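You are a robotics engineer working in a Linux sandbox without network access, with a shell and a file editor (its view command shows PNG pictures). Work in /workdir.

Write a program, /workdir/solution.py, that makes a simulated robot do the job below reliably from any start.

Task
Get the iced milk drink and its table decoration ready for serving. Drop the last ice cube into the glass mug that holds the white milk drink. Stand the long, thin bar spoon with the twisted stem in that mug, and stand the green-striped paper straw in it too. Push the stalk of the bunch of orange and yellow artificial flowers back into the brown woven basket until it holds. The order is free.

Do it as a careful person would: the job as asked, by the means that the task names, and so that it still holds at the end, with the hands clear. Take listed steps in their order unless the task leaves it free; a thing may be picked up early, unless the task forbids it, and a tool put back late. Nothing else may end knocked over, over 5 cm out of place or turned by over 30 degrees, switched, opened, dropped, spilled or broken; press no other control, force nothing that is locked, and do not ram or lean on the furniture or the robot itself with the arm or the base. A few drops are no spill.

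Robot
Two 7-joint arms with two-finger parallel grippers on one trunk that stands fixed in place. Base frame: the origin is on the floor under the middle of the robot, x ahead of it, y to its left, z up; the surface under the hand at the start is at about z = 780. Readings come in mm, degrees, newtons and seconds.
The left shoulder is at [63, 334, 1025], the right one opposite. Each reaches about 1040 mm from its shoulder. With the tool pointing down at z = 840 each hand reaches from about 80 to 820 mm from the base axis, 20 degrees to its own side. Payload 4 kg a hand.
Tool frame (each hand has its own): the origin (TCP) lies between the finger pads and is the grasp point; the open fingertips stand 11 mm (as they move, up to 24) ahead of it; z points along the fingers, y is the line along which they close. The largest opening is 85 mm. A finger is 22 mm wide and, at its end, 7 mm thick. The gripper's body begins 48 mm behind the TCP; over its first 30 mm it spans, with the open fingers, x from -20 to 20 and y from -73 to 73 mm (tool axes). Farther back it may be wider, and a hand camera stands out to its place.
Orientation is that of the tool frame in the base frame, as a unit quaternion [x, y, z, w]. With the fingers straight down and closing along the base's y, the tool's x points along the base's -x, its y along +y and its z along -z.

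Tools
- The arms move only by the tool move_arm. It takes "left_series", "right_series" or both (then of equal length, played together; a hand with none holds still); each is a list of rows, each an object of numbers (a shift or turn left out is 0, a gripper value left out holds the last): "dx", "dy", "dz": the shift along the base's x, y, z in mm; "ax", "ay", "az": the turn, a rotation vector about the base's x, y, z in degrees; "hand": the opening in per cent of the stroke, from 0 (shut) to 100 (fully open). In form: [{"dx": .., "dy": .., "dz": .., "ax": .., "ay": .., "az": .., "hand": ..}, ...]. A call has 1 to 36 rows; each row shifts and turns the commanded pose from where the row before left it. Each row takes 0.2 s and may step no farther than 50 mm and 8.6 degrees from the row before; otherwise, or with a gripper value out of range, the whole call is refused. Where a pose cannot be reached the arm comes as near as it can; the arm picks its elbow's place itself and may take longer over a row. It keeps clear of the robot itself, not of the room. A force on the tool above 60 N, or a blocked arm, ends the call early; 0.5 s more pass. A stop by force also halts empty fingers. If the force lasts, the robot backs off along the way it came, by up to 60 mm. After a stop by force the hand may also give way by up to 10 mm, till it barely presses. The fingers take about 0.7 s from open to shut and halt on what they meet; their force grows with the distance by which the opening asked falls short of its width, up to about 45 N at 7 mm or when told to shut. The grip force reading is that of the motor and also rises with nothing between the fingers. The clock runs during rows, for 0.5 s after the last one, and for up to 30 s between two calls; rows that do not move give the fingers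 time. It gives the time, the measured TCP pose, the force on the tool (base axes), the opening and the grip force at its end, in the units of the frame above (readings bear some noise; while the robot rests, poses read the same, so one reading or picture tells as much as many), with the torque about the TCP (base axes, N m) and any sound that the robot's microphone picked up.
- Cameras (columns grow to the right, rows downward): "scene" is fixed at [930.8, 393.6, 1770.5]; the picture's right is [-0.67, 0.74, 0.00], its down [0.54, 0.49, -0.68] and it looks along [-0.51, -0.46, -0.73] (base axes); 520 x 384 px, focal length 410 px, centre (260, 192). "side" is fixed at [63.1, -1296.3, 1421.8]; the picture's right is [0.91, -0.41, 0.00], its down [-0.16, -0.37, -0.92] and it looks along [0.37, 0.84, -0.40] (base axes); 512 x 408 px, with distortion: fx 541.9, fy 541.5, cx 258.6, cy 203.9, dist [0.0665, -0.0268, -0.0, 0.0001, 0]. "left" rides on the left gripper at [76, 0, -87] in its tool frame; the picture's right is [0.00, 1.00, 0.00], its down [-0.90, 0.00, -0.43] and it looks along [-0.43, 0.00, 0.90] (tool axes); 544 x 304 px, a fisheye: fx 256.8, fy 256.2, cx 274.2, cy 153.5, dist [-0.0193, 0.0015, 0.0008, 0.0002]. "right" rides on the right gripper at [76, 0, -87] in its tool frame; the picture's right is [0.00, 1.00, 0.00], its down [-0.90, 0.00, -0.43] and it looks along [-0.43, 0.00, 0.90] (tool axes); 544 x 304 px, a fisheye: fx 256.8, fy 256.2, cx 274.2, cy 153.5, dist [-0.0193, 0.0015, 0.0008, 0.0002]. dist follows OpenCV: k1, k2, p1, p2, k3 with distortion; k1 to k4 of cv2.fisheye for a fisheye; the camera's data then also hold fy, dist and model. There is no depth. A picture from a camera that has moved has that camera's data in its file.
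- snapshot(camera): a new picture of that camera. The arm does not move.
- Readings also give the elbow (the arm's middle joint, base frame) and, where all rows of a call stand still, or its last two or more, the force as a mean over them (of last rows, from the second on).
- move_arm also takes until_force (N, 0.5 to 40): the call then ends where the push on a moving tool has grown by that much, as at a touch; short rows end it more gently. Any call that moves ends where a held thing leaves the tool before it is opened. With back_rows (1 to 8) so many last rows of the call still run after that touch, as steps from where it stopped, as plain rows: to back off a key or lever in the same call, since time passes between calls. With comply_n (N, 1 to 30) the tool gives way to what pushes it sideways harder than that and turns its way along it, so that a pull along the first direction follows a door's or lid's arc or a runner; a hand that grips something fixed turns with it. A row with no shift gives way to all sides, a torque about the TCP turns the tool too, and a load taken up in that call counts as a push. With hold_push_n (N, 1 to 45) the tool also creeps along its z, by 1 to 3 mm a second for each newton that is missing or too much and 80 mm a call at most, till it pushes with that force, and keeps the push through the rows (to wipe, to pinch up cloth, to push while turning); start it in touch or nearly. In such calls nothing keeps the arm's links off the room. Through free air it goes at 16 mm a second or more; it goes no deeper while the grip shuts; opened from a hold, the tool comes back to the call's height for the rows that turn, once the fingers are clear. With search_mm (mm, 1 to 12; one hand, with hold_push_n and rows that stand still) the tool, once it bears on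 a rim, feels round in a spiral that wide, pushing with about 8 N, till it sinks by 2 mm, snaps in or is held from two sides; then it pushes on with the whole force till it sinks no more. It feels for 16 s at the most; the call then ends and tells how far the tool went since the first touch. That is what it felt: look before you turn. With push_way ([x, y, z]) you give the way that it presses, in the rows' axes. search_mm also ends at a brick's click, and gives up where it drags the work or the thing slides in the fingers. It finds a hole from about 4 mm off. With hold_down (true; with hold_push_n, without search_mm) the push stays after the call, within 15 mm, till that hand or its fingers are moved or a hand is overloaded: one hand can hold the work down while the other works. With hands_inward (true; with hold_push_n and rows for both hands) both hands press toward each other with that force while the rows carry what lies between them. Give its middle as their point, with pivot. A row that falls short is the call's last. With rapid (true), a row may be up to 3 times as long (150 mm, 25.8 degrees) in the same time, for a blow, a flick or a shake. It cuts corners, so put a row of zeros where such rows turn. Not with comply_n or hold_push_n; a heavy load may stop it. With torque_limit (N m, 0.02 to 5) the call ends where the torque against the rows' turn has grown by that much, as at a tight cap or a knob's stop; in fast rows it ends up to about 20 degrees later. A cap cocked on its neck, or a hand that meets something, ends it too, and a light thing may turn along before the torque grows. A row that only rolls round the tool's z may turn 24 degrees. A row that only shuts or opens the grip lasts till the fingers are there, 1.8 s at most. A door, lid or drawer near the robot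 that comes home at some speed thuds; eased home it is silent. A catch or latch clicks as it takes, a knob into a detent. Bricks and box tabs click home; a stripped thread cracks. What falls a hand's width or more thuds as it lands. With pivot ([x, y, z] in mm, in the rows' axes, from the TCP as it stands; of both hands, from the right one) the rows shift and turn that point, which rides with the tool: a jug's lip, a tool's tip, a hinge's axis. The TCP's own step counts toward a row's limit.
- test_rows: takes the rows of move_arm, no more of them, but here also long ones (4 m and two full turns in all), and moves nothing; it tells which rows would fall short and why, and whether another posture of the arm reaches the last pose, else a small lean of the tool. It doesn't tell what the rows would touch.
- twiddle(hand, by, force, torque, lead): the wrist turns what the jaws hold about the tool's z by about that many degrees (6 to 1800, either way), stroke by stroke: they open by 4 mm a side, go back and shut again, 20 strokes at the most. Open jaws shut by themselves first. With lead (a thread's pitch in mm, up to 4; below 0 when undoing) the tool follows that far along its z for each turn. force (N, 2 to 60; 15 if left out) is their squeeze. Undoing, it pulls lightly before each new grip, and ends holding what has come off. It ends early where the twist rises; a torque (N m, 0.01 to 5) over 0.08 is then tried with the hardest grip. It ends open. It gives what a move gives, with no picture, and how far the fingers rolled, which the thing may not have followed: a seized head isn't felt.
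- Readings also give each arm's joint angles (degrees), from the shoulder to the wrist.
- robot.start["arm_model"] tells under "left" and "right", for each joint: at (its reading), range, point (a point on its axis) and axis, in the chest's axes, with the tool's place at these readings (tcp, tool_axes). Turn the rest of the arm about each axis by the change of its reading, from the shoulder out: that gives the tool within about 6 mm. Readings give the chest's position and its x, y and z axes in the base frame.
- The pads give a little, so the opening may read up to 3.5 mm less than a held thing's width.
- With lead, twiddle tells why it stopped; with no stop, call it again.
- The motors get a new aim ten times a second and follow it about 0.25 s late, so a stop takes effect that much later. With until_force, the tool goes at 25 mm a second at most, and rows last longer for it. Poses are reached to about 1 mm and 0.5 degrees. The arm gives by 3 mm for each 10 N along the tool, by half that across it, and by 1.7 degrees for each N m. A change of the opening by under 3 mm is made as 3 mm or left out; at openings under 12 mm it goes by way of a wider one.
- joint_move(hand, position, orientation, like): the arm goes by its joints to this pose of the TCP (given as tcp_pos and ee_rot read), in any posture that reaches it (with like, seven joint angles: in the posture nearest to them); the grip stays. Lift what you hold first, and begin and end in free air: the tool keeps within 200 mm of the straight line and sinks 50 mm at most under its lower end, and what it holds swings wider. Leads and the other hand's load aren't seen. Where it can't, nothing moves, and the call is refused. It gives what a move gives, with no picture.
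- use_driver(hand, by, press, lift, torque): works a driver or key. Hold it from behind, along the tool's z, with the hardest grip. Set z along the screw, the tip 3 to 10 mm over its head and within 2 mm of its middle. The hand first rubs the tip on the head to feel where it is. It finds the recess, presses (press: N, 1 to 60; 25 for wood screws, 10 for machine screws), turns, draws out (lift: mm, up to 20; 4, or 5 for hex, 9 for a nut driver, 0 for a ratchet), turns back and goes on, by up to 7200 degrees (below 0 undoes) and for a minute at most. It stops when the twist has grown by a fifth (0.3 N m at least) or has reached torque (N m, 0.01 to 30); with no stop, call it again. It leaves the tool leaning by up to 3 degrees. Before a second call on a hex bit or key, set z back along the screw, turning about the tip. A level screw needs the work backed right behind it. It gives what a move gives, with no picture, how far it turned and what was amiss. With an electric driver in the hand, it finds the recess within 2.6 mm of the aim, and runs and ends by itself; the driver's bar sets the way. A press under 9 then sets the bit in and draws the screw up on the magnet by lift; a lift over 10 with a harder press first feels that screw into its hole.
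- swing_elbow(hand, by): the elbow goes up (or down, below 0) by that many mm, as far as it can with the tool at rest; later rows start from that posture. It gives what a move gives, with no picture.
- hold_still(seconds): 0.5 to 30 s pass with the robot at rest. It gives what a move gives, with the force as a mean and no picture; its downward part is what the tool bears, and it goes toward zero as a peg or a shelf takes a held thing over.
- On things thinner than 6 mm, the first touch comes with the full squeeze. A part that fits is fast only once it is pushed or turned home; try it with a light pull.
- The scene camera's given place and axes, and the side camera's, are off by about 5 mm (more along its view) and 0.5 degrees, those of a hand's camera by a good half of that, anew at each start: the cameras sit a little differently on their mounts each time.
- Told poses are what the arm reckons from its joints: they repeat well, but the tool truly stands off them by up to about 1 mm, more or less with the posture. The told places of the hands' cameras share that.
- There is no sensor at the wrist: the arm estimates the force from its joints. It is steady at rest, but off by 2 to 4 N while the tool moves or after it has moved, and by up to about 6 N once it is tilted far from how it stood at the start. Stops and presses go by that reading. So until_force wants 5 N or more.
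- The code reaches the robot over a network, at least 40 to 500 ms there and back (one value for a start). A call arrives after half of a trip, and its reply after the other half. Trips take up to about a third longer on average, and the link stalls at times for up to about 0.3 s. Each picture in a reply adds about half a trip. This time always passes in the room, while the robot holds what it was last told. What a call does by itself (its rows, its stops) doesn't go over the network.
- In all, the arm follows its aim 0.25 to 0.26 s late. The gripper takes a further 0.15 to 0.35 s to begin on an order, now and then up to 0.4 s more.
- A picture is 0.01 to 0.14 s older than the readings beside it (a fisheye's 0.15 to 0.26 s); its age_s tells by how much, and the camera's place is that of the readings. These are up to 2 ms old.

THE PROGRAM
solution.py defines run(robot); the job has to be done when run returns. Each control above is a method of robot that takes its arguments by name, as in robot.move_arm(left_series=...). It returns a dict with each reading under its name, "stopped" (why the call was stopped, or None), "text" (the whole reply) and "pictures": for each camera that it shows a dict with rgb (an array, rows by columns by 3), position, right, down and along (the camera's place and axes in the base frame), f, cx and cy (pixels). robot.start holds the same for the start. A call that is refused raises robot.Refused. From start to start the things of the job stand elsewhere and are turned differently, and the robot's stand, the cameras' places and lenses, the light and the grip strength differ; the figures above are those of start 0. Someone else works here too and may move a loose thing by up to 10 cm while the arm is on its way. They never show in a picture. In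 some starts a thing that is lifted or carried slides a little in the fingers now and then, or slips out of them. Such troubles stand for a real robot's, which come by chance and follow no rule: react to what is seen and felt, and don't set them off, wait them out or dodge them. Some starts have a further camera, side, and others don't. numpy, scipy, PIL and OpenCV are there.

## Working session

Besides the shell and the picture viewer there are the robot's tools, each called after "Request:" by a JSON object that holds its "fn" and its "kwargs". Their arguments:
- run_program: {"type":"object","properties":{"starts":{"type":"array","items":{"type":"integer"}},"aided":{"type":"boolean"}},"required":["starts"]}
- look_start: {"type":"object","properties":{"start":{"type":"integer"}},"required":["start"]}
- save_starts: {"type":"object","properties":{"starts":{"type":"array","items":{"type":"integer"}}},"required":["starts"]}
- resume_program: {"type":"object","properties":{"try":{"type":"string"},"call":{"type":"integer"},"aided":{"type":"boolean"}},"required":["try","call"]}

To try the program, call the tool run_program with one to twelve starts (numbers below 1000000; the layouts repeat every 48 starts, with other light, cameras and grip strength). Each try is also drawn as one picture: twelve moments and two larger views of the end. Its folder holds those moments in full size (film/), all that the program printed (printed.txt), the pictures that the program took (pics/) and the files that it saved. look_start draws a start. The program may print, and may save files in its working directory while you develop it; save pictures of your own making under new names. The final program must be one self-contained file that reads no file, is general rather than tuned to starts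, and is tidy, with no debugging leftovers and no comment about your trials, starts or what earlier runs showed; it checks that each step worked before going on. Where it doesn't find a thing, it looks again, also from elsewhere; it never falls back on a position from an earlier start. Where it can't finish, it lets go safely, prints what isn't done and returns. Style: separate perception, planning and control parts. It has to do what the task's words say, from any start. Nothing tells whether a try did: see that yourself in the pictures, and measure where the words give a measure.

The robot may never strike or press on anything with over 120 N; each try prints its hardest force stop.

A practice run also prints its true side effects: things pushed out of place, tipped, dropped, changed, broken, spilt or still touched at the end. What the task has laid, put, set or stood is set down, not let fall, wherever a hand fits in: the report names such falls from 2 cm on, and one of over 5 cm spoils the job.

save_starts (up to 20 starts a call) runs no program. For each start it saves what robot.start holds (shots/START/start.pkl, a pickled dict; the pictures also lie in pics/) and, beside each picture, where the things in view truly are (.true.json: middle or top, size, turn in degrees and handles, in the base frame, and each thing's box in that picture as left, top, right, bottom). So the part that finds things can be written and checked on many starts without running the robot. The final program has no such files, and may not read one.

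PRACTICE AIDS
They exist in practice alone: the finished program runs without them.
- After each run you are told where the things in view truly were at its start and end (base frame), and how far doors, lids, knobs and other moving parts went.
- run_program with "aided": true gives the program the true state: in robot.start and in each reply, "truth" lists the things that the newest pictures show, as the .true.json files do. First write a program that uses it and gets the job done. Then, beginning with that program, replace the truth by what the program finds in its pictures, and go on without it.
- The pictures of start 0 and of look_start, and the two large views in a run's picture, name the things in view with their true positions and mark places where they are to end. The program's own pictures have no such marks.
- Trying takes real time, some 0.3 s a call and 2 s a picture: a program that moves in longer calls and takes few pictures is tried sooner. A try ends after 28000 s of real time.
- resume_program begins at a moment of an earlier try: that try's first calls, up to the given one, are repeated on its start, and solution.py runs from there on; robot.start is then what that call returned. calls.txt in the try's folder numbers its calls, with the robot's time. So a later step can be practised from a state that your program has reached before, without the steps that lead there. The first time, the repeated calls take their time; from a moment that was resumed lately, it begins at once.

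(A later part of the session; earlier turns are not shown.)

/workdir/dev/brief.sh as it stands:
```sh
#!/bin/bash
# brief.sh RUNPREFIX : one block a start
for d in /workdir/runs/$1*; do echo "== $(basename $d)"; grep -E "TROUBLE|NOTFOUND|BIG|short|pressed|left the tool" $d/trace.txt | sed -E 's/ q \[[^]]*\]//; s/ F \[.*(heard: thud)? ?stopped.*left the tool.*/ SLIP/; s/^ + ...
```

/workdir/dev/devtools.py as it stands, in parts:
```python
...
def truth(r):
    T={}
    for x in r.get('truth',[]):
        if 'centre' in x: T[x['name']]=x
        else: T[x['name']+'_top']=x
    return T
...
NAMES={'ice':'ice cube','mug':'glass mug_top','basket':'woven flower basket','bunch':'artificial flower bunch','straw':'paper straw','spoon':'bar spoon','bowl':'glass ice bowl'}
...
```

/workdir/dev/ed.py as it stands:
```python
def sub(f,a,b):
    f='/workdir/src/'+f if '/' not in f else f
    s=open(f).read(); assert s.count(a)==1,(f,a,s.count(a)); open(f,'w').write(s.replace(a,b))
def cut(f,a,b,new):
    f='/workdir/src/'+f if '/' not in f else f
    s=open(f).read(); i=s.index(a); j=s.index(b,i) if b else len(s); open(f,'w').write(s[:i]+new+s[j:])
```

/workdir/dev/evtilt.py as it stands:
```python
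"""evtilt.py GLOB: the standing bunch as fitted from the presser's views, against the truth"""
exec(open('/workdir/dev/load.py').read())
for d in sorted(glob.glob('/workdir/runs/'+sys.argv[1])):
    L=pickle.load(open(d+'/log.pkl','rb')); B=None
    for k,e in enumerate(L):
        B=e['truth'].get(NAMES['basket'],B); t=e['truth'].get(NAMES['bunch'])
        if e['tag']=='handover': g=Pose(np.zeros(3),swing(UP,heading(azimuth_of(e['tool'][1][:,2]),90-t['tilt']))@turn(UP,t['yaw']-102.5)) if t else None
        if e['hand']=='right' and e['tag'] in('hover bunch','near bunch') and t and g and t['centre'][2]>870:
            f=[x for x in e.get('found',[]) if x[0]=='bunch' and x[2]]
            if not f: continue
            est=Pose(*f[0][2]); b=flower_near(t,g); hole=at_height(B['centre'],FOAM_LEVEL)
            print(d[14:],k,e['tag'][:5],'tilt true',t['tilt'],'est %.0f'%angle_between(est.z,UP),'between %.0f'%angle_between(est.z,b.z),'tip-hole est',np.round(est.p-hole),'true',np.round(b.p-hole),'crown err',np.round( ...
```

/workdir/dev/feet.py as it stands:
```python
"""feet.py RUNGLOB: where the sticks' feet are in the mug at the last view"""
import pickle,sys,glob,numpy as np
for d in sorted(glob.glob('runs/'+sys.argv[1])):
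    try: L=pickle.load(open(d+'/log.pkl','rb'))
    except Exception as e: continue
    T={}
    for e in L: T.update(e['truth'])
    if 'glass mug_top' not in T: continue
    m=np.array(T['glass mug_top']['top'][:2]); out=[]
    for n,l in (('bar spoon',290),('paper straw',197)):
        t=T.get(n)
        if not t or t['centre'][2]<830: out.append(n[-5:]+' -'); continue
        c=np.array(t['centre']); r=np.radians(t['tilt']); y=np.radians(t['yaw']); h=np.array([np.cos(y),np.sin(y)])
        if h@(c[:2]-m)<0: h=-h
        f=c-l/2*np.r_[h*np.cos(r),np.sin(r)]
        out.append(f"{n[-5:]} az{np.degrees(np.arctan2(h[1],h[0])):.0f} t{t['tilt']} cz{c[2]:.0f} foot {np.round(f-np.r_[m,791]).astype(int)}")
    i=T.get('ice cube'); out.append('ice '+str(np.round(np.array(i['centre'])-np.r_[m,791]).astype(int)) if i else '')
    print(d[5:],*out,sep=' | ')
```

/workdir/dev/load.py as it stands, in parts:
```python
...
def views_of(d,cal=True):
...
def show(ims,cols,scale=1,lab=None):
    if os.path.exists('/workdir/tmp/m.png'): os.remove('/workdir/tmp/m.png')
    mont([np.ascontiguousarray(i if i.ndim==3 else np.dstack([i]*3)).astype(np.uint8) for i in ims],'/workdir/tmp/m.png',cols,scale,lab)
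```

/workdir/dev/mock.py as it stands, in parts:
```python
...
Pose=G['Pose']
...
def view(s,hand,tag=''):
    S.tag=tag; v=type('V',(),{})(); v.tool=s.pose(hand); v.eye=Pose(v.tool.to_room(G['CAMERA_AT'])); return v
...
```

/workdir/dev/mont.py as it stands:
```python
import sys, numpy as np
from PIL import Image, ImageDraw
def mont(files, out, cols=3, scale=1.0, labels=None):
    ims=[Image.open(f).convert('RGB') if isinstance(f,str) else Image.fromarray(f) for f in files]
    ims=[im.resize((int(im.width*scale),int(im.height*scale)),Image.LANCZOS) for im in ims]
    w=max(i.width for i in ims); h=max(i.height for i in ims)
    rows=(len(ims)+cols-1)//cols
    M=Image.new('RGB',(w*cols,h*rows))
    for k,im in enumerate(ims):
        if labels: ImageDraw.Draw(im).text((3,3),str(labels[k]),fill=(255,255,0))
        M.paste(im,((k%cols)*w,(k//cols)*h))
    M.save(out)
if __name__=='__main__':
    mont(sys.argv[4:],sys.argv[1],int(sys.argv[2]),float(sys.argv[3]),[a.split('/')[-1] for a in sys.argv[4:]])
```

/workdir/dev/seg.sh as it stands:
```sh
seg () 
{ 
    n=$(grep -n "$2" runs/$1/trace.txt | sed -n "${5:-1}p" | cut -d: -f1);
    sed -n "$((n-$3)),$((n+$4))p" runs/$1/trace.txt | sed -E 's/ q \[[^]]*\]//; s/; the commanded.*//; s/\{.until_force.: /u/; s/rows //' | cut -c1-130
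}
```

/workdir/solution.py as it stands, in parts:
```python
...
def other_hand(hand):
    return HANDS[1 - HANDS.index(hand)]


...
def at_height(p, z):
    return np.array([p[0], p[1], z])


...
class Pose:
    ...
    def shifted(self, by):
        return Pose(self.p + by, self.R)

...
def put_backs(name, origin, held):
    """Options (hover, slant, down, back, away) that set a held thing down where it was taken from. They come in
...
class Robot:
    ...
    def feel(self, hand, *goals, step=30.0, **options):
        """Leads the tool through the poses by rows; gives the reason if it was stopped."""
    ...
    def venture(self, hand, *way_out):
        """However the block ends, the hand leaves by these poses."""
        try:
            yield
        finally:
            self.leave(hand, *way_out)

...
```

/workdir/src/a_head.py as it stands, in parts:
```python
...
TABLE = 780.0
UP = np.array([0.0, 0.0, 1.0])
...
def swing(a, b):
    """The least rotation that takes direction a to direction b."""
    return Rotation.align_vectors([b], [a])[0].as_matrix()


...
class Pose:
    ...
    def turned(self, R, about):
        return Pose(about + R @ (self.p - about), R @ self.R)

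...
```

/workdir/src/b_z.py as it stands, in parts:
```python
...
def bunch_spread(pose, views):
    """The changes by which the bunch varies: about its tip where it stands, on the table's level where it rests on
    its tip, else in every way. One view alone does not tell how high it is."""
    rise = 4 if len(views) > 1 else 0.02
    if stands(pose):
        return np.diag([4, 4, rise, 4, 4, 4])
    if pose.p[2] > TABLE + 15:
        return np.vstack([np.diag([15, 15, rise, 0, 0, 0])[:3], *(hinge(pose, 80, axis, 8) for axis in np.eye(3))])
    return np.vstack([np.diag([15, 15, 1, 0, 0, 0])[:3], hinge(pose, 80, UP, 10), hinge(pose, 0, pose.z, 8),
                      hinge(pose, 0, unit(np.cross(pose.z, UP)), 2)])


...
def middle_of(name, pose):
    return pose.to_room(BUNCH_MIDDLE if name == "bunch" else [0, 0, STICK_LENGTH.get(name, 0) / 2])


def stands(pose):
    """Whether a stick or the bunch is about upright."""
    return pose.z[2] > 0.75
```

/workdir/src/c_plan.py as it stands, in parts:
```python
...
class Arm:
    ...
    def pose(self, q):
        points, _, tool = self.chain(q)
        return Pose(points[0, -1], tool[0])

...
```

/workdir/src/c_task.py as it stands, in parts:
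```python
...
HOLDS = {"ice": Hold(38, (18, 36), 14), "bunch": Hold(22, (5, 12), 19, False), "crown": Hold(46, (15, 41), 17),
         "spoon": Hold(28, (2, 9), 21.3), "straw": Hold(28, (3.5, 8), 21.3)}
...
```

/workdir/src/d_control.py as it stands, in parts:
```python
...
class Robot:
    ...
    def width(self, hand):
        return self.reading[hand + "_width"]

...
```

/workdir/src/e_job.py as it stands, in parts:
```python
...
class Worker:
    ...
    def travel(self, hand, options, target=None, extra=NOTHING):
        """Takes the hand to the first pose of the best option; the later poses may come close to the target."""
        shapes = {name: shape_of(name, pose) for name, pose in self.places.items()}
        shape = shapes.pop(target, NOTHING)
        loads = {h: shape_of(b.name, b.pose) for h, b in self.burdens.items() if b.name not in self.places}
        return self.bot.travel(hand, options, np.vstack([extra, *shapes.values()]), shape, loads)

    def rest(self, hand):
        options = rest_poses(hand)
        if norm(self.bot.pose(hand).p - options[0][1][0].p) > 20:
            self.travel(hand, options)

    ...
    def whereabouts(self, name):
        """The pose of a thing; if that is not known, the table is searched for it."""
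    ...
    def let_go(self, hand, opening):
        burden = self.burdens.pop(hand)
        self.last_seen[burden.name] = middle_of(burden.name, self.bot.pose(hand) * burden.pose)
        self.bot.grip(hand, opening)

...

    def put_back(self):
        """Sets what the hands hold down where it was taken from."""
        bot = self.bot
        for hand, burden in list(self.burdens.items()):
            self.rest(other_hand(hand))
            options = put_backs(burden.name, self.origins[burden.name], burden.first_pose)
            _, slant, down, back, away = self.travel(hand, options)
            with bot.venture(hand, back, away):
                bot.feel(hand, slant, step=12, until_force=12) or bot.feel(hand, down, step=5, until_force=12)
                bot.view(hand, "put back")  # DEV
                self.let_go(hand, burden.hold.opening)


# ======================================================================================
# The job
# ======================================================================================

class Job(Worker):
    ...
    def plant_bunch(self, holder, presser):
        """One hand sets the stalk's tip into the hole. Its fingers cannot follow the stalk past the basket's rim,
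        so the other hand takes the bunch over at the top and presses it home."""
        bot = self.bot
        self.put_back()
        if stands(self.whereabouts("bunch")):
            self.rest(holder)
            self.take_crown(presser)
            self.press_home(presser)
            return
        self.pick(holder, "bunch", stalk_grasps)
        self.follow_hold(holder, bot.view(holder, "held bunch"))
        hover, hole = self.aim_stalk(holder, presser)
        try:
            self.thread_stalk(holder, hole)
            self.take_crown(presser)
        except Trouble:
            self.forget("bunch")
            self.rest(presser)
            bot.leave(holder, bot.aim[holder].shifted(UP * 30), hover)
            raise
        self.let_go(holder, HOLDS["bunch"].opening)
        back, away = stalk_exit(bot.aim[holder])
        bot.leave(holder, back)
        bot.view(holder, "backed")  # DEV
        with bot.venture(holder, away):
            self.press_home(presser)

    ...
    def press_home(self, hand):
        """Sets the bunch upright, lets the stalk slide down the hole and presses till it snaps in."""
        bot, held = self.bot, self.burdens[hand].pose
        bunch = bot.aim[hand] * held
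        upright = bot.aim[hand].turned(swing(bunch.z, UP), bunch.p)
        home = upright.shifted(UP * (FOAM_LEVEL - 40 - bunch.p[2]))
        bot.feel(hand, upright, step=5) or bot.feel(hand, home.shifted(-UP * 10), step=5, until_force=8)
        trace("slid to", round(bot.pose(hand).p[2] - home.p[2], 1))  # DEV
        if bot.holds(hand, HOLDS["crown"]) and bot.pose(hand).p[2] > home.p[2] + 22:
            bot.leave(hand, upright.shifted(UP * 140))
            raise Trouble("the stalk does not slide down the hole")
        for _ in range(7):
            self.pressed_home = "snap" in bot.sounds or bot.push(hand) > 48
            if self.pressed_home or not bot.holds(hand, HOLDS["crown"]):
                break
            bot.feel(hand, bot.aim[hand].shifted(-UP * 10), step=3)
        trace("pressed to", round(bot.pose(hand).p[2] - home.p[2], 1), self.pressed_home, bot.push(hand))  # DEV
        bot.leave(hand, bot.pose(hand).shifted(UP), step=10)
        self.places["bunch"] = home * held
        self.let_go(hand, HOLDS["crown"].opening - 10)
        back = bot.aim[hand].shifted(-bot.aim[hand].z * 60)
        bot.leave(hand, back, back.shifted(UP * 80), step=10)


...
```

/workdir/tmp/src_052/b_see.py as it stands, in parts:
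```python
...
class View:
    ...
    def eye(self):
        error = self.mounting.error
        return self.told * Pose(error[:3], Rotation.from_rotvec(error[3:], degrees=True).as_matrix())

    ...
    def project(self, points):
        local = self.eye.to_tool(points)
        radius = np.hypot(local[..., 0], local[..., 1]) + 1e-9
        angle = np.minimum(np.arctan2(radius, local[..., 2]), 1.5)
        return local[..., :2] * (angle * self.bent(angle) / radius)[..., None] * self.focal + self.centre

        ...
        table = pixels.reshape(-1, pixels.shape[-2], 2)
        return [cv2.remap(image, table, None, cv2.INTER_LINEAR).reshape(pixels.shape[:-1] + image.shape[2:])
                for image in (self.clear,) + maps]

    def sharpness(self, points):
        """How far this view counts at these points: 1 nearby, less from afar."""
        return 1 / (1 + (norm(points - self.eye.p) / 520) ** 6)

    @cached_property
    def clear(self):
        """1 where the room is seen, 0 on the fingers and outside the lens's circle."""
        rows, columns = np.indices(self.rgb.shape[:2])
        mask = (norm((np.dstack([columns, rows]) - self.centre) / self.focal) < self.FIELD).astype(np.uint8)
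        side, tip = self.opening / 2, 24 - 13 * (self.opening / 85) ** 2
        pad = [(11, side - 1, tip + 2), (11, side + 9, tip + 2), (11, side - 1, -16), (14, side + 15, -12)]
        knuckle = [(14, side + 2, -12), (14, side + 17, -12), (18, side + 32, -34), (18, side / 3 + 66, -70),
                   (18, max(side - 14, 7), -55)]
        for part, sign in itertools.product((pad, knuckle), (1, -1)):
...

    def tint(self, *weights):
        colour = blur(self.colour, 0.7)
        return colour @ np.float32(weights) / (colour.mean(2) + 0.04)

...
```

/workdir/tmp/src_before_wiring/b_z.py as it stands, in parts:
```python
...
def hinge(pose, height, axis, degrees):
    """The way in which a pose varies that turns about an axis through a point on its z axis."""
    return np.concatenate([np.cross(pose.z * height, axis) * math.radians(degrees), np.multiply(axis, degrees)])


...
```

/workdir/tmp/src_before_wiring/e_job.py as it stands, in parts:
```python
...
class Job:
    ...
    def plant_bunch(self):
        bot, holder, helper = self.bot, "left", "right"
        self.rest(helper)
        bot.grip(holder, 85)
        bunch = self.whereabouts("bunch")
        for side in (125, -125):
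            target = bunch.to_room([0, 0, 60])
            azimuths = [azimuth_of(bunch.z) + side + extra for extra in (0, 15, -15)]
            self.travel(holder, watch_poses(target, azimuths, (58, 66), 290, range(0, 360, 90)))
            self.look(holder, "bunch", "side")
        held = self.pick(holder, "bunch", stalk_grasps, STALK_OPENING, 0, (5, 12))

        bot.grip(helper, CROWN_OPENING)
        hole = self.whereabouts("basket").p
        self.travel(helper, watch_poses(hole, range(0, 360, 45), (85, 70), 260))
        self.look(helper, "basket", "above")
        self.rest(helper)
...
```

```bash
cd /workdir; python3 - <<'E'
exec(open('dev/ed.py').read())
sub('b_z.py','''    """The changes by which the bunch varies: about its tip where it stands, on the table's level where it rests on
    its tip, else in every way. One view alone does not tell how high it is."""
    rise = 4 if len(views) > 1 else 0.02
    if stands(pose):
        return np.diag([4, 4, rise, 4, 4, 4])
    if pose.p[2] > TABLE + 15:
        return np.vstack([np.diag([15, 15, rise, 0, 0, 0])[:3], *(hinge(pose, 80, axis, 8) for axis in np.eye(3))])
''','''    """The changes by which the bunch varies: on the table's level where it rests on its tip, else in every way.
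    One view alone does not tell how high it is, nor where its tip is when it stands."""
    unsure = 4 if len(views) > 1 else 0.02
    if stands(pose):
        return np.diag([unsure, unsure, unsure, 4, 4, 4])
    if pose.p[2] > TABLE + 15:
        return np.vstack([np.diag([15, 15, unsure, 0, 0, 0])[:3], *(hinge(pose, 80, axis, 8) for axis in np.eye(3))])
''')
sub('e_job.py','''        if stands(self.whereabouts("bunch")):
            self.rest(holder)
''','''        bunch = self.whereabouts("bunch")
        if stands(bunch):
            self.places["bunch"] = bunch.turned(swing(bunch.z, UP), middle_of("bunch", bunch))
            self.rest(holder)
''')
sub('e_job.py','''self.let_go(hand, HOLDS["crown"].opening - 10)''','''self.let_go(hand, max(bot.width(hand), 20) + 14)''')
E
python3 dev/feet.py '053_start105'; source dev/seg.sh; seg 053_start105 "bottom straw" 8 12; ls runs/053_start105 runs/053_start105/film
```

```text
053_start105 | spoon az92 t61 cz917 foot [  1 -30  -1] | straw az91 t57 cz899 foot [  9 -27  25] | ice [-20  13  43]
    view 59 left watch straw
    FOUND mug [449.  69. 912.] err [-1.4  1.5] scores 0.58 0.54 0.24 0.24 0.19 0.18
    FOUND straw [ 465.   96. 1050.] err [ 0.7  1.  -4. ] scores 0.51 0.51
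[578.9] right 1 p [464.0, 89.9, 1124.5] F [1.7, -0.5, 2.0] w 5.3 3.5 stops so far: 1
[584.0] right 22 u6} p [468.5, 83.6, 1018.5] F [-0.8, -2.4, 2.2] w 5.3 4.0 stops so far: 1
    view 60 left mouth straw
    FOUND mug [449.  69. 912.] err [-1.2  1.4] scores 0.57 0.51 0.28 0.25 0.21 0.21
[589.3] right 13 u5} p [468.5, 81.1, 959.7] F [0.3, -1.2, 2.0] w 5.3 4.6 stops so far: 1
    view 61 left bottom straw
[592.5] right 1 p [468.5, 81.0, 959.6] F [0.5, -1.4, 2.1] w 39.9 0.0 stops so far: 1
    view 62 left released straw
[595.9] right 5 p [470.2, 9.0, 981.7] F [1.4, -0.9, 2.5] w 39.9 0.1 stops so far: 1
[598.7] right 10 p [470.2, 8.9, 1120.2] F [0.0, -1.6, 1.7] w 39.9 0.1 stops so far: 1
    view 63 left left straw
    ranked right 4 [(3, 30), (3, 30), (3, 31), (3, 31)]
[602.5] hop right p [623.5, -64.1, 1140.8] F [-0.5, -1.0, 1.1] w 39.9 0.1 stops so far: 1
[604.6] hop right p [725.0, -202.1, 1169.8] F [-0.9, -0.3, 1.2] w 39.9 0.1 stops so far: 1
[606.7] hop right p [751.4, -364.9, 1191.5] F [-1.2, -2.6, 1.5] w 39.9 0.0 stops so far: 1
[608.6] hop right p [705.1, -508.9, 1194.1] F [1.6, -2.3, 2.9] w 39.9 0.2 stops so far: 1
[610.6] hop right p [610.1, -599.5, 1176.6] F [1.7, -2.1, 0.9] w 39.9 0.1 stops so far: 1
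[612.6] hop right p [501.6, -620.2, 1151.5] F [0.9, -3.0, 1.4] w 39.9 0.0 stops so far: 1
runs/053_start105:
cal.pkl
calls.txt
film
film.png
log.pkl
pics
printed.txt
solution.py
trace.txt

runs/053_start105/film:
00_0s.png
01_27s.png
02_57s.png
03_86s.png
04_144s.png
05_184s.png
06_222s.png
07_277s.png
08_347s.png
09_430s.png
10_531s.png
11_633s.png
```

```bash
cd /workdir; cat > tmp/x.py <<'E'
exec(open('/workdir/dev/load.py').read())
V=views_of('/workdir/runs/053_start105')
ims=[]
for v in V[59:]:
    print(v.k,v.tag,[(n,v.truth[NAMES[n]]['centre'],v.truth[NAMES[n]].get('tilt'),v.truth[NAMES[n]].get('yaw')) for n in('straw','ice','spoon') if NAMES[n] in v.truth])
    c=v.project(np.array([449,69,890.])).astype(int); x=np.clip(c[0]-90,0,544-180); y=np.clip(c[1]-100,0,304-180)
    ims.append(v.rgb[y:y+180,x:x+180])
show(ims,4,2)
E
python3 tmp/x.py; python3 dev/feet.py '05[123]*'
```

```text
59 watch straw [('straw', [464.0, 95.0, 1054.0], 74, -87.0), ('ice', [426.0, 71.0, 834.0], 95, -94.0), ('spoon', [449.0, 108.0, 917.0], 61, -88.0)]
60 mouth straw [('straw', [468.0, 86.0, 950.0], 75, -88.0), ('ice', [426.0, 71.0, 834.0], 96, -94.0), ('spoon', [449.0, 108.0, 917.0], 61, -88.0)]
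61 bottom straw [('straw', [468.0, 83.0, 890.0], 75, -88.0), ('ice', [426.0, 70.0, 834.0], 96, -92.0), ('spoon', [449.0, 108.0, 917.0], 61, -88.0)]
62 released straw [('straw', [458.0, 95.0, 899.0], 58, -89.0), ('ice', [426.0, 70.0, 834.0], 96, -92.0), ('spoon', [449.0, 108.0, 917.0], 61, -88.0)]
63 left straw [('straw', [458.0, 95.0, 899.0], 58, -89.0), ('ice', [426.0, 73.0, 834.0], 96, -101.0), ('spoon', [449.0, 108.0, 917.0], 61, -88.0)]
64 inspect [('straw', [458.0, 95.0, 899.0], 57, -89.0), ('ice', [432.0, 82.0, 834.0], 91, -128.0), ('spoon', [449.0, 108.0, 917.0], 61, -88.0)]
65 inspect [('straw', [458.0, 95.0, 899.0], 57, -89.0), ('ice', [430.0, 81.0, 834.0], 96, -120.0), ('spoon', [449.0, 108.0, 917.0], 61, -88.0)]
051_start100 | spoon az100 t61 cz916 foot [  5 -29  -2] | straw az92 t69 cz881 foot [-19 -18  -2] | ice [-14  15  44]
051_start102 | spoon az95 t61 cz916 foot [  1 -30  -2] | straw az128 t80 cz881 foot [ 5 -1 -7] | ice [-7 19 44]
051_start104 | spoon az105 t61 cz917 foot [ 10 -29  -1] | straw az95 t74 cz879 foot [-12 -11  -7] | ice [60  5  1]
051_start105 | spoon az91 t61 cz917 foot [ -1 -30  -1] | straw az105 t70 cz881 foot [ 19 -10  -3] | ice [ 422 -343    5]
051_start106 | spoon az81 t61 cz916 foot [ -7 -29  -2] | straw az111 t65 cz881 foot [ 20 -23   1] | ice [-13  14  44]
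051_start107 | spoon az107 t61 cz916 foot [  9 -28  -2] | straw az129 t74 cz881 foot [14 -7 -5] | ice [-8 22 43]
051_start108 | spoon az96 t61 cz917 foot [  2 -30  -1] | straw az104 t73 cz879 foot [15 -8 -6] | ice [-4 20 44]
051_start143 | spoon az94 t61 cz917 foot [  2 -30  -1] | straw az104 t73 cz880 foot [17 -7 -5] | ice [-18   7  44]
052_start106 | spoon az81 t61 cz917 foot [ -6 -29  -1] | straw az91 t62 cz879 foot [ 14 -28   1] | ice [-13  14  44]
052_start107 | spoon az108 t61 cz916 foot [ 10 -28  -2] | straw az116 t62 cz879 foot [ 22 -22   1] | ice [-19   0  44]
053_start104 | spoon az105 t61 cz917 foot [  9 -29  -1] | straw az115 t63 cz880 foot [ 25 -20   1] | ice [-19   7  44]
053_start105 | spoon az92 t61 cz917 foot [  1 -30  -1] | straw az91 t57 cz899 foot [  9 -27  25] | ice [-20  13  43]
053_start113 | spoon az76 t61 cz916 foot [ -7 -29  -2] | straw az98 t64 cz881 foot [ 12 -29   1] | ice [-4 21 44]
053_start114 | spoon az91 t61 cz916 foot [  1 -29  -2] | straw az89 t64 cz880 foot [-15 -25   0] | ice [-10  16  44]
053_start115 | spoon az83 t61 cz917 foot [ -5 -30  -1] | straw az91 t63 cz879 foot [ 13 -27   0] | ice [-13  16  44]
053_start116 | spoon az86 t61 cz917 foot [ -2 -30  -1] | straw az96 t63 cz880 foot [ 18 -25   1] | ice [-15  11  44]
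053_start117 | spoon az96 t61 cz916 foot [  5 -30  -2] | straw az92 t63 cz880 foot [-13 -28   1] | ice [-8 17 44]
053_start118 | spoon az98 t60 cz916 foot [  4 -32  -1] | straw az110 t63 cz880 foot [ 22 -21   1] | ice [-17  12  44]
053_start120 | spoon az89 t60 cz916 foot [  1 -31  -1] | straw az100 t71 cz880 foot [ 17 -12  -4] | ice [-15  14  44]
053_start131 | spoon az87 t61 cz916 foot [ -2 -29  -2] | straw az97 t66 cz880 foot [ 15 -21  -1] | ice [-17  11  44]
```

View /workdir/tmp/m.png

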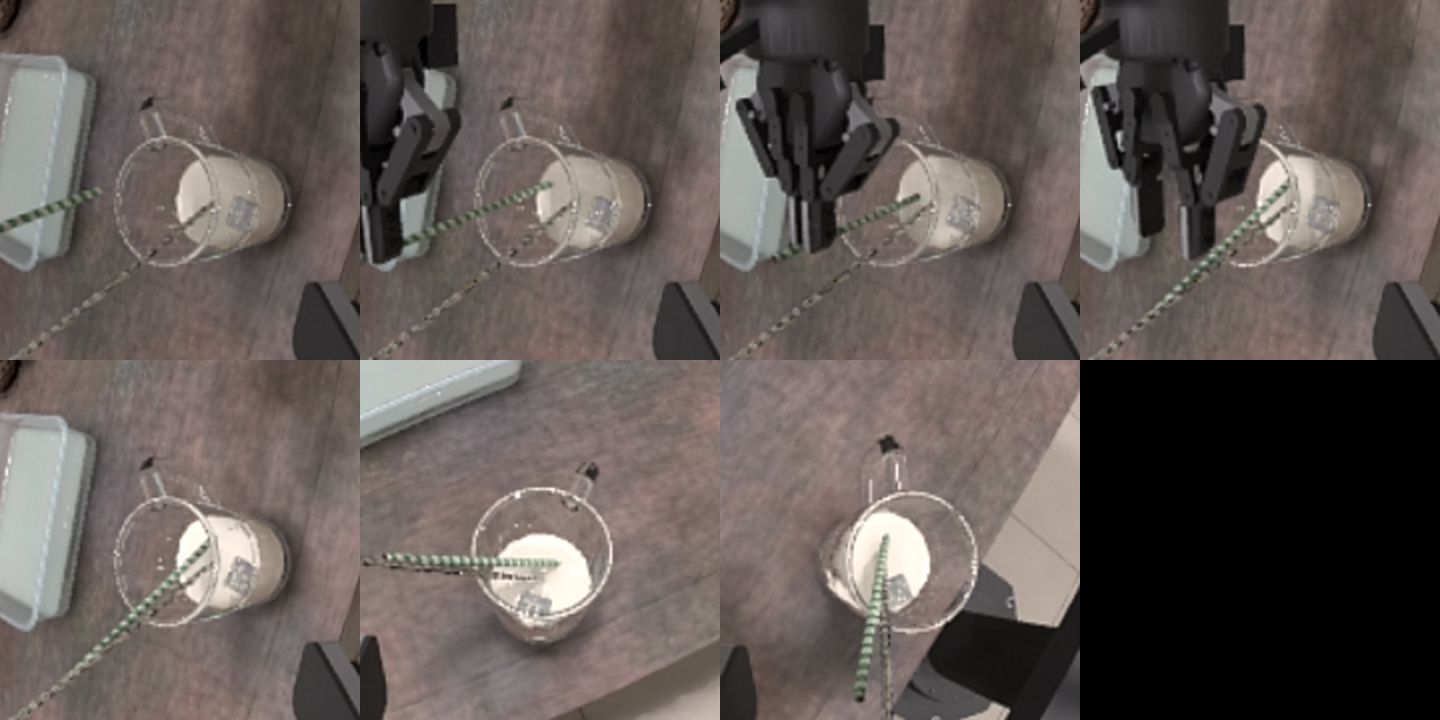

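```bash
cd /workdir; python3 - <<'E'
exec(open('dev/ed.py').read())
cut('e_job.py','    def put_back(self):','\n\n# =====','''    def put_back(self):
        """Sets what the hands hold down where it was taken from, or else on whatever is below them."""
        bot = self.bot
        for hand, burden in list(self.burdens.items()):
            try:
                self.rest(other_hand(hand))
                poses = self.travel(hand, put_backs(burden.name, self.origins[burden.name], burden.first_pose))
                way_down, way_out = poses[1:3], poses[3:]
            except Unreachable:
                here = bot.aim[hand]
                way_down, way_out = [Pose(at_height(here.p, TABLE + 25), here.R)], [here]
            with bot.venture(hand, *way_out):
                bot.feel(hand, *way_down, step=6, until_force=12)
                bot.view(hand, "put back")  # DEV
                self.let_go(hand, max(burden.hold.opening, bot.width(hand) + 12))
''')
sub('e_job.py','''        bot.feel(hand, upright, step=5) or bot.feel(hand, home.shifted(-UP * 10), step=5, until_force=8)
''','''        if not bot.feel(hand, upright, step=5):
            bot.feel(hand, home.shifted(-UP * 10), step=5, until_force=8)
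''')
cut('b_see.py','    @cached_property\n    def detail','    def tint','')
E
grep -n "detail" src/*.py dev/devtools.py; dev/b.sh dev; python3 -c "import ast;ast.parse(open('solution.py').read())"; cat dev/mock.py | head -70; timeout 500 python3 dev/mock.py 3 8 2>&1 | tail -5
```

```text
"""ideal kinematic stand-in, to catch planner failures before a real try:  python dev/mock.py START.."""
import sys,pickle,json,runpy,os,copy,time
import numpy as np
from scipy.spatial.transform import Rotation
exec(open('/workdir/dev/lay.py').read())
os.chdir('/workdir/tmp')
G={}; exec(compile(open('/workdir/solution.py').read(),'solution.py','exec'),G)
S=type('S',(),{})()
Pose=G['Pose']
def finder(name):
    def f(views,around,expected):
        if expected: return expected
        p=G['true_pose'](name,S.T)
        if name=='mug': p=Pose(p.p,G['turn'](G['UP'],S.T['glass mug']['yaw']))
        if name=='ice':
            out=-np.array([28,-21,0.]); p=Pose(p.p,max([p.R@G['turn'](G['UP'],a) for a in range(0,360,90)],key=lambda R:R[:,0]@out))
        return p
    return f
for n in G['FINDERS']: G['FINDERS'][n]=finder(n)
def view(s,hand,tag=''):
    S.tag=tag; v=type('V',(),{})(); v.tool=s.pose(hand); v.eye=Pose(v.tool.to_room(G['CAMERA_AT'])); return v
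G['Robot'].view=view
def standing(name,views,mug,e):
    az=G['azimuth_of'](e.z); z=G['heading'](az,61); return Pose(G['at_height'](mug.p-G['heading'](az)*28,791),G['frame'](z,G['UP']))
COST=[]
def trace(*a):
    if a[0]=='ranked' and a[3]: S.last=a[3][0]
G['best_fit'].fits=[(1,0)]
G.update(calibrate=lambda v:0,judged=lambda *a:0,save_log=lambda:0,floating_ice=lambda *a:True,held_stick=lambda n,v,e,h:e,standing_stick=standing,
         bunch_in_hand=lambda v,h:h,hole_in_slit=lambda v,e:e,trace=trace)
G['print']=lambda *a,**k:None if 'ready' in a[0] else print('\n   ',*a,'after',S.tag,end=' ')
ot=G['Worker'].travel
def travel(s,hand,options,target=None,**k):
    r=ot(s,hand,options,target,**k)
    if target: print(f"{target[:3]}{S.last[1]}"+(f"@{G['azimuth_of'](r[0].z):.0f}" if target=='mug' and len(r)>2 else ''),end=' ')
    return r
G['Worker'].travel=travel
class Mock:
    class Refused(Exception): pass
    def __init__(s,n):
        s.start=pickle.load(open(f'/workdir/shots/{n}/start.pkl','rb')); T=layout(n)
        T.setdefault('glass mug_top',{'name':'glass mug','top':T['glass mug']['centre']}); S.T=T
        s.start['text']='heard: snap'; s.start['stopped']=None
        s.pl=G['Planner'](s.start); s.r=dict(s.start); s.calls=0
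    def clear(s,h,q):
        job=S.job; C,r,nl=s.pl.balls(h,q,s.r[h+'_width']); T=S.T
        def cyl(c,rad,top): return (np.hypot(np.maximum(np.linalg.norm(C[...,:2]-c[:2],axis=-1)-rad,0),np.maximum(C[...,2]-top,0))-r).min()
        m=np.array(T['glass mug_top']['top']); out={}
        if S.tag not in('hover mug','release ice'): out['mug']=cyl(m,44,912)
        out['handle']=min(cyl(m+G['heading'](T['glass mug']['yaw'])*d,7,897) for d in (50,62,74,85))
        if not S.tag.split()[-1] in('hole','15','entered','handover','crown'): out['basket']=cyl(np.array(T['woven flower basket']['centre']),52,873)
        t=T['clear plastic tub']; L=(C-np.array(t['centre']))@G['turn'](G['UP'],t['yaw']); out['tub']=(np.linalg.norm(np.maximum(np.abs(L)-[125,89,32],0),axis=-1)-r).min()
        for n,p in job.places.items():
            if n in('spoon','straw','bunch') and n not in S.tag and not(n=='bunch' and S.tag.split()[-1] in('handover','crown','backed')):
                b=G['carried'](G['BLOOMS'] if n=='bunch' else G['rod_balls']([0,0,0],[0,0,G['STICK_LENGTH'][n]],3),p)
                out[n]=(np.linalg.norm(C[:,:,None]-b[:,:3],axis=-1)-r[:,None]-b[:,3]).min()
        for n,v in out.items():
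            if v<(4 if n=='tub' else 8): k=f'{h[0]}-{n}({S.tag})'; S.close[k]=min(S.close.get(k,99),round(v))
    def put(s,h,q):
        s.calls+=1
        P=s.pl.arms[h].pose(q); s.r=dict(s.r); s.r[h+'_joint angles']=list(q); s.r[h+'_tcp_pos']=list(P.p); s.r[h+'_ee_rot']=list(Rotation.from_matrix(P.R).as_quat()); return s.r
    def move_arm(s,left_series=None,right_series=None,**k):
        for h,rows in (('left',left_series),('right',right_series)):
            if not rows: continue
            q=np.array([s.r[h+'_joint angles']]); P=s.pl.arms[h].pose(q[0]); p,R=P.p,P.R; short=0
            for r in rows:
                p=p+[r.get(k,0) for k in ('dx','dy','dz')]; R=Rotation.from_rotvec([r.get(k,0) for k in ('ax','ay','az')],degrees=True).as_matrix()@R
                q,ok=s.pl.arms[h].solve(p[None],R[None],q,5,0); short+=not ok[0]; s.clear(h,q)
                if 'hand' in r:
                    s.r[h+'_width']={'ice':25,'bunch':8.5 if h=='left' else 20,'spoon':4}[S.tag.split()[-1]] if r['hand']==0 else max(5.4,r['hand']*.85); s.r[h+'_grip_force']=5
s3 ice77 mug15 bun63 bas19 bun100 spo72 mug25@111 str12 mug75@111 
s8 ice64 mug17 bun47 bas19 bun44 spo62 mug41@105 str51 mug76@105 
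```

Request:
{"fn": "run_program", "kwargs": {"starts": [104,115,116,112,119,121,122,123], "aided": true}}

```text
start 104: the program ran to its end; ended at 535 s after 289 calls; force stops 0; side effects: none; picture: runs/054_start104/film.png
truly, at the start (base frame, mm): ice cube middle [772.0, -324.0, 796.0], turned 143.0 degrees; glass mug middle [333.0, -4.0, 846.0], turned 93.0 degrees; bar spoon middle [376.0, -302.0, 784.0], turned 43.0 degrees; glass mug top [334.0, -28.0, 791.0], turned 93.0 degrees; paper straw middle [481.0, -146.0, 783.0], turned -163.0 degrees; woven flower basket middle [657.0, -208.0, 826.0], turned 86.0 degrees; clear plastic tub middle [650.0, 50.0, 812.0], turned -88.0 degrees; coconut jelly middle [649.0, 50.0, 790.0]; artificial flower bunch middle [428.0, 254.0, 836.0], turned -138.0 degrees; spoon middle [620.0, -370.0, 789.0], turned -4.0 degrees; teaspoon middle [590.0, -540.0, 787.0], turned 5.0 degrees; serving spoon middle [650.0, -435.0, 791.0], turned 3.0 degrees
truly, at the end (base frame, mm): ice cube middle [318.0, -16.0, 835.0], turned 142.0 degrees; glass mug middle [333.0, -5.0, 846.0], turned 93.0 degrees; bar spoon middle [325.0, 11.0, 917.0], turned -76.0 degrees; glass mug top [334.0, -28.0, 791.0], turned 93.0 degrees; paper straw middle [340.0, -6.0, 880.0], turned 114.0 degrees; woven flower basket middle [659.0, -208.0, 826.0], turned 83.0 degrees; dial middle [590.0, -640.0, 828.0], turned to 0.0 degrees (shut 0.0, open 355.0)
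truly, parts that move: dial turns from 0 (shut) to 355 (open) degrees: 0 at the start, 0 to 0 on the way, 0 at the end; golden syrup bottle flip lid turns from 0 (shut) to 150 (open) degrees: -0 at the start, -0 to -0 on the way, -0 at the end; kitchen scale tare button slides from 0 (shut) to 2 (open) mm: -0 at the start, -0 to -0 on the way, -0 at the end
The drink and its decoration are ready.

start 115: the program ran to its end; ended at 658 s after 364 calls; force stops 0; side effects: none; picture: runs/054_start115/film.png
truly, at the start (base frame, mm): ice cube middle [822.0, -324.0, 796.0], turned 143.0 degrees; glass mug middle [493.0, -17.0, 846.0], turned -11.0 degrees; bar spoon middle [339.0, -456.0, 784.0], turned 80.0 degrees; glass mug top [470.0, -12.0, 791.0], turned -11.0 degrees; paper straw middle [487.0, -471.0, 783.0], turned -76.0 degrees; woven flower basket middle [635.0, -226.0, 826.0], turned -176.0 degrees; artificial flower bunch middle [478.0, 254.0, 836.0], turned -138.0 degrees; clear plastic tub middle [700.0, 50.0, 812.0], turned -88.0 degrees; coconut jelly middle [699.0, 50.0, 790.0]
truly, at the end (base frame, mm): ice cube middle [458.0, 3.0, 835.0], turned 120.0 degrees; glass mug middle [493.0, -17.0, 846.0], turned -11.0 degrees; bar spoon middle [473.0, 28.0, 917.0], turned -96.0 degrees; glass mug top [470.0, -12.0, 791.0], turned -11.0 degrees; paper straw middle [482.0, 7.0, 880.0], turned -84.0 degrees; woven flower basket middle [618.0, -216.0, 826.0], turned 176.0 degrees
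truly, parts that move: golden syrup bottle flip lid turns from 0 (shut) to 150 (open) degrees: -0 at the start, -0 to -0 on the way, -0 at the end; dial turns from 0 (shut) to 355 (open) degrees: 0 at the start, 0 to 0 on the way, 0 at the end; kitchen scale tare button slides from 0 (shut) to 2 (open) mm: -0 at the start, -0 to -0 on the way, -0 at the end
bunch: the stalk does not slide down the hole
The drink and its decoration are ready.

start 116: the program ran to its end; ended at 591 s after 320 calls; force stops 0; side effects: none; picture: runs/054_start116/film.png
truly, at the start (base frame, mm): ice cube middle [872.0, -275.0, 796.0], turned 143.0 degrees; glass mug middle [503.0, 89.0, 846.0], turned 76.0 degrees; bar spoon middle [386.0, -175.0, 784.0], turned 95.0 degrees; glass mug top [497.0, 66.0, 791.0], turned 76.0 degrees; paper straw middle [587.0, -192.0, 783.0], turned -5.0 degrees; woven flower basket middle [929.0, -126.0, 826.0], turned -157.0 degrees; artificial flower bunch middle [528.0, 304.0, 836.0], turned -138.0 degrees; clear plastic tub middle [750.0, 100.0, 812.0], turned -88.0 degrees; coconut jelly middle [749.0, 100.0, 790.0]
truly, at the end (base frame, mm): ice cube middle [492.0, 85.0, 835.0], turned -153.0 degrees; glass mug middle [503.0, 89.0, 846.0], turned 76.0 degrees; bar spoon middle [500.0, 106.0, 917.0], turned -94.0 degrees; glass mug top [497.0, 66.0, 791.0], turned 76.0 degrees; paper straw middle [510.0, 85.0, 880.0], turned 94.0 degrees; woven flower basket middle [939.0, -120.0, 826.0], turned -165.0 degrees
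truly, parts that move: golden syrup bottle flip lid turns from 0 (shut) to 150 (open) degrees: -0 at the start, -0 to -0 on the way, -0 at the end; dial turns from 0 (shut) to 355 (open) degrees: 0 at the start, 0 to 0 on the way, 0 at the end; kitchen scale tare button slides from 0 (shut) to 2 (open) mm: -0 at the start, -0 to -0 on the way, -0 at the end
ice: the ice has been moved
The drink and its decoration are ready.

start 112: the program ran to its end; ended at 565 s after 318 calls; force stops 0; side effects: none; picture: runs/054_start112/film.png
truly, at the start (base frame, mm): ice cube middle [772.0, -324.0, 796.0], turned 143.0 degrees; glass mug middle [308.0, 85.0, 846.0], turned 92.0 degrees; bar spoon middle [283.0, -369.0, 784.0], turned -92.0 degrees; glass mug top [309.0, 61.0, 791.0], turned 92.0 degrees; paper straw middle [409.0, -345.0, 783.0], turned 134.0 degrees; woven flower basket middle [581.0, -185.0, 826.0], turned -2.0 degrees; artificial flower bunch middle [428.0, 254.0, 836.0], turned -138.0 degrees; clear plastic tub middle [650.0, 50.0, 812.0], turned -88.0 degrees; coconut jelly middle [649.0, 50.0, 790.0]; spoon middle [620.0, -370.0, 789.0], turned -4.0 degrees
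truly, at the end (base frame, mm): ice cube middle [303.0, 79.0, 835.0], turned 114.0 degrees; glass mug middle [308.0, 84.0, 846.0], turned 92.0 degrees; bar spoon middle [307.0, 102.0, 916.0], turned -84.0 degrees; glass mug top [309.0, 61.0, 791.0], turned 92.0 degrees; paper straw middle [318.0, 82.0, 880.0], turned -75.0 degrees; woven flower basket middle [578.0, -189.0, 826.0], turned -3.0 degrees; dial middle [590.0, -640.0, 828.0], turned to 0.0 degrees (shut 0.0, open 355.0)
truly, parts that move: dial turns from 0 (shut) to 355 (open) degrees: 0 at the start, 0 to 0 on the way, 0 at the end; golden syrup bottle flip lid turns from 0 (shut) to 150 (open) degrees: -0 at the start, -0 to -0 on the way, -0 at the end; kitchen scale tare button slides from 0 (shut) to 2 (open) mm: -0 at the start, -0 to -0 on the way, -0 at the end
ice: the fingers stand at 0 mm and do not hold the ice
The drink and its decoration are ready.

start 119: the program ran to its end; ended at 523 s after 287 calls; force stops 0; side effects: none; picture: runs/054_start119/film.png
truly, at the start (base frame, mm): ice cube middle [822.0, -324.0, 796.0], turned 143.0 degrees; glass mug middle [423.0, 18.0, 846.0], turned -175.0 degrees; bar spoon middle [424.0, -314.0, 784.0], turned 98.0 degrees; glass mug top [447.0, 20.0, 791.0], turned -175.0 degrees; paper straw middle [490.0, -168.0, 783.0], turned 81.0 degrees; woven flower basket middle [651.0, -192.0, 826.0], turned 28.0 degrees; artificial flower bunch middle [478.0, 254.0, 836.0], turned -138.0 degrees
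truly, at the end (base frame, mm): ice cube middle [454.0, 40.0, 835.0], turned 162.0 degrees; glass mug middle [423.0, 18.0, 846.0], turned -175.0 degrees; bar spoon middle [452.0, 60.0, 916.0], turned -94.0 degrees; glass mug top [447.0, 20.0, 791.0], turned -175.0 degrees; paper straw middle [439.0, 41.0, 880.0], turned -107.0 degrees; woven flower basket middle [660.0, -193.0, 827.0], turned 30.0 degrees
truly, parts that move: golden syrup bottle flip lid turns from 0 (shut) to 150 (open) degrees: -0 at the start, -0 to -0 on the way, -0 at the end; dial turns from 0 (shut) to 355 (open) degrees: 0 at the start, 0 to 0 on the way, 0 at the end; kitchen scale tare button slides from 0 (shut) to 2 (open) mm: -0 at the start, -0 to -0 on the way, -0 at the end
The drink and its decoration are ready.

start 121: the program ran to its end; ended at 572 s after 300 calls; force stops 0; side effects: none; picture: runs/054_start121/film.png
truly, at the start (base frame, mm): ice cube middle [822.0, -324.0, 796.0], turned 143.0 degrees; glass mug middle [360.0, 76.0, 846.0], turned 168.0 degrees; bar spoon middle [437.0, -73.0, 784.0], turned 152.0 degrees; glass mug top [383.0, 71.0, 791.0], turned 168.0 degrees; paper straw middle [470.0, -269.0, 783.0], turned -51.0 degrees; woven flower basket middle [664.0, -163.0, 826.0], turned 13.0 degrees; artificial flower bunch middle [478.0, 254.0, 836.0], turned -138.0 degrees
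truly, at the end (base frame, mm): ice cube middle [366.0, 83.0, 835.0], turned 144.0 degrees; glass mug middle [360.0, 76.0, 846.0], turned 168.0 degrees; bar spoon middle [382.0, 112.0, 916.0], turned -86.0 degrees; glass mug top [383.0, 71.0, 791.0], turned 168.0 degrees; paper straw middle [390.0, 90.0, 881.0], turned -69.0 degrees; woven flower basket middle [664.0, -164.0, 826.0], turned 9.0 degrees
truly, parts that move: golden syrup bottle flip lid turns from 0 (shut) to 150 (open) degrees: -0 at the start, -0 to -0 on the way, -0 at the end; dial turns from 0 (shut) to 355 (open) degrees: 0 at the start, 0 to 0 on the way, 0 at the end; kitchen scale tare button slides from 0 (shut) to 2 (open) mm: -0 at the start, -0 to -0 on the way, -0 at the end
The drink and its decoration are ready.

start 122: the program ran to its end; ended at 704 s after 326 calls; force stops 0; side effects: none; picture: runs/054_start122/film.png
truly, at the start (base frame, mm): ice cube middle [772.0, -324.0, 796.0], turned 143.0 degrees; glass mug middle [369.0, -8.0, 846.0], turned -134.0 degrees; bar spoon middle [377.0, -239.0, 784.0], turned -157.0 degrees; glass mug top [385.0, 9.0, 791.0], turned -134.0 degrees; paper straw middle [481.0, -148.0, 783.0], turned 178.0 degrees; woven flower basket middle [685.0, -202.0, 826.0], turned -1.0 degrees; artificial flower bunch middle [428.0, 254.0, 836.0], turned -138.0 degrees; clear plastic tub middle [650.0, 50.0, 812.0], turned -88.0 degrees; coconut jelly middle [649.0, 50.0, 790.0]
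truly, at the end (base frame, mm): ice cube middle [371.0, 22.0, 835.0], turned 140.0 degrees; glass mug middle [369.0, -8.0, 846.0], turned -134.0 degrees; bar spoon middle [383.0, 49.0, 916.0], turned -87.0 degrees; glass mug top [385.0, 9.0, 791.0], turned -134.0 degrees; paper straw middle [394.0, 30.0, 880.0], turned 107.0 degrees; woven flower basket middle [684.0, -204.0, 826.0], turned -3.0 degrees; dial middle [590.0, -640.0, 828.0], turned to 0.0 degrees (shut 0.0, open 355.0)
truly, parts that move: dial turns from 0 (shut) to 355 (open) degrees: 0 at the start, 0 to 0 on the way, 0 at the end; golden syrup bottle flip lid turns from 0 (shut) to 150 (open) degrees: -0 at the start, -0 to -0 on the way, -0 at the end; kitchen scale tare button slides from 0 (shut) to 2 (open) mm: -0 at the start, -0 to -0 on the way, -0 at the end
bunch: the bunch has been moved
The drink and its decoration are ready.

start 123: the program ran to its end; ended at 530 s after 279 calls; force stops 1, the hardest at 60 N; side effects: none; picture: runs/054_start123/film.png
truly, at the start (base frame, mm): ice cube middle [822.0, -374.0, 796.0], turned 143.0 degrees; glass mug middle [407.0, -53.0, 846.0], turned -132.0 degrees; bar spoon middle [327.0, -291.0, 784.0], turned -81.0 degrees; glass mug top [423.0, -35.0, 791.0], turned -132.0 degrees; paper straw middle [461.0, -382.0, 783.0], turned 74.0 degrees; woven flower basket middle [585.0, -277.0, 826.0], turned -44.0 degrees; artificial flower bunch middle [478.0, 204.0, 836.0], turned -138.0 degrees; clear plastic tub middle [700.0, 0.0, 812.0], turned -88.0 degrees; coconut jelly middle [699.0, 0.0, 790.0]
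truly, at the end (base frame, mm): ice cube middle [430.0, -18.0, 835.0], turned 126.0 degrees; glass mug middle [407.0, -53.0, 846.0], turned -132.0 degrees; bar spoon middle [426.0, 5.0, 917.0], turned -95.0 degrees; glass mug top [423.0, -35.0, 791.0], turned -132.0 degrees; paper straw middle [436.0, -16.0, 880.0], turned -85.0 degrees; woven flower basket middle [583.0, -283.0, 826.0], turned -46.0 degrees; artificial flower bunch middle [567.0, -284.0, 877.0], turned -114.0 degrees
truly, parts that move: golden syrup bottle flip lid turns from 0 (shut) to 150 (open) degrees: -0 at the start, -0 to -0 on the way, -0 at the end; dial turns from 0 (shut) to 355 (open) degrees: 0 at the start, 0 to 0 on the way, 0 at the end
The drink and its decoration are ready.
```

```bash
cd /workdir; dev/brief.sh 054; for d in runs/054*; do echo "$(basename $d): $(grep -E 'slid to|pressed to' $d/trace.txt | awk '{printf "%s %s %s; ", $1,$3,$4}')"; done; python3 dev/evtilt.py '054*' | grep near; python3 dev/feet.py '054*'
```

```text
== 054_start104
sh-0.3;pr0.3True;FOUND straw [338.   5. 882.] err [-1.9 10.6  1.5] BIG 0.53;

== 054_start112
TROUBLE the fingers stand at 0 mm and do not hold the ice;sh0.2;pr1.2True;FOUND straw [313.  90. 880.] err [-5.2  7.6  0.3] BIG 0.49;

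== 054_start115
sh0.1;TROUBLE the stalk does not slide down the hole;NOTFOUND basket None true [ 622. -214.  826.] 0.52;sh0.6;pr2.3True;

== 054_start116
TROUBLE the ice has been moved;sh-0.1;pr-2.2False;pr0.5True;

== 054_start119
sh-0.0;pr1.0True;FOUND straw [450.  50. 886.] err [11.5  8.8  6.4] BIG 0.27;

== 054_start121
sh0.2;pr0.2True;FOUND spoon [376. 105. 924.] err [-6.3 -6.9  7.7] BIG 0.60;FOUND straw [387.  99. 884.] err [-3.1  8.9  3.1] BIG 0.67;

== 054_start122
TROUBLE the bunch has been moved;sh0.3;pr-1.1True;

== 054_start123
sh0.2;pr2.1True;FOUND spoon [ 326. -282.  783.] err [-1.2  9.2 -1. ] BIG 0.39;

054_start104: slid 4.3 ; pressed 0.3 True; 
054_start112: slid 4.8 ; pressed 1.2 True; 
054_start115: slid 29.9 ; slid 4.7 ; pressed 2.3 True; 
054_start116: slid 3.1 ; pressed -2.2 False; slid 4.6 ; pressed 0.5 True; 
054_start119: slid 5.0 ; pressed 1.0 True; 
054_start121: slid 3.8 ; pressed 0.2 True; 
054_start122: slid 2.2 ; pressed -1.1 True; 
054_start123: slid 5.5 ; pressed 2.1 True; 
054_start104 28 near  tilt true 4 est 5 between 1 tip-hole est [-3.  2. -6.] true [-1.  0. -7.] crown err [-1. -1.  1.]
054_start112 32 near  tilt true 5 est 5 between 1 tip-hole est [-0.  1. -5.] true [-0.  1. -6.] crown err [-1. -1.  1.]
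054_start115 28 near  tilt true 6 est 7 between 1 tip-hole est [ 1.  2. -6.] true [ 0.  2. -6.] crown err [ 1. -2.  1.]
054_start115 47 near  tilt true 5 est 6 between 1 tip-hole est [ 0.  2. -5.] true [ 0. -0. -5.] crown err [-0. -1. -0.]
054_start116 30 near  tilt true 6 est 6 between 0 tip-hole est [ 1.  0. -6.] true [ 1. -0. -7.] crown err [-0. -1.  0.]
054_start116 37 near  tilt true 0 est 0 between 0 tip-hole est [ -1.   1. -37.] true [ -0.   1. -39.] crown err [-1.  0.  2.]
054_start119 28 near  tilt true 8 est 9 between 1 tip-hole est [ 1.  1. -5.] true [ 0.  1. -6.] crown err [-2. -2.  0.]
054_start121 28 near  tilt true 4 est 4 between 1 tip-hole est [-1.  1. -5.] true [-1. -0. -4.] crown err [-2. -0. -2.]
054_start122 31 near  tilt true 6 est 6 between 1 tip-hole est [ 0.  1. -5.] true [-0.  1. -4.] crown err [-1.  1. -1.]
054_start123 28 near  tilt true 5 est 7 between 2 tip-hole est [ 0.  2. -5.] true [-1.  0. -6.] crown err [ 2. -3.  1.]
054_start104 | spoon az104 t61 cz917 foot [  8 -29  -1] | straw az114 t74 cz880 foot [17 -3 -6] | ice [-16  12  44]
054_start112 | spoon az96 t61 cz916 foot [  5 -29  -2] | straw az105 t72 cz880 foot [17 -8 -5] | ice [-6 18 44]
054_start115 | spoon az84 t61 cz917 foot [ -4 -30  -1] | straw az96 t70 cz880 foot [ 16 -15  -4] | ice [-12  15  44]
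054_start116 | spoon az86 t61 cz917 foot [ -2 -30  -1] | straw az94 t62 cz880 foot [ 16 -27   2] | ice [-5 19 44]
054_start119 | spoon az86 t61 cz916 foot [  0 -30  -2] | straw az73 t63 cz880 foot [-21 -22   1] | ice [ 7 20 44]
054_start121 | spoon az94 t61 cz916 foot [  4 -29  -2] | straw az111 t73 cz881 foot [17 -8 -4] | ice [-17  12  44]
054_start122 | spoon az93 t61 cz916 foot [  2 -30  -2] | straw az107 t63 cz880 foot [ 22 -22   1] | ice [-14  13  44]
054_start123 | spoon az85 t61 cz917 foot [ -3 -30  -1] | straw az95 t63 cz880 foot [ 17 -26   1] | ice [ 7 17 44]
```

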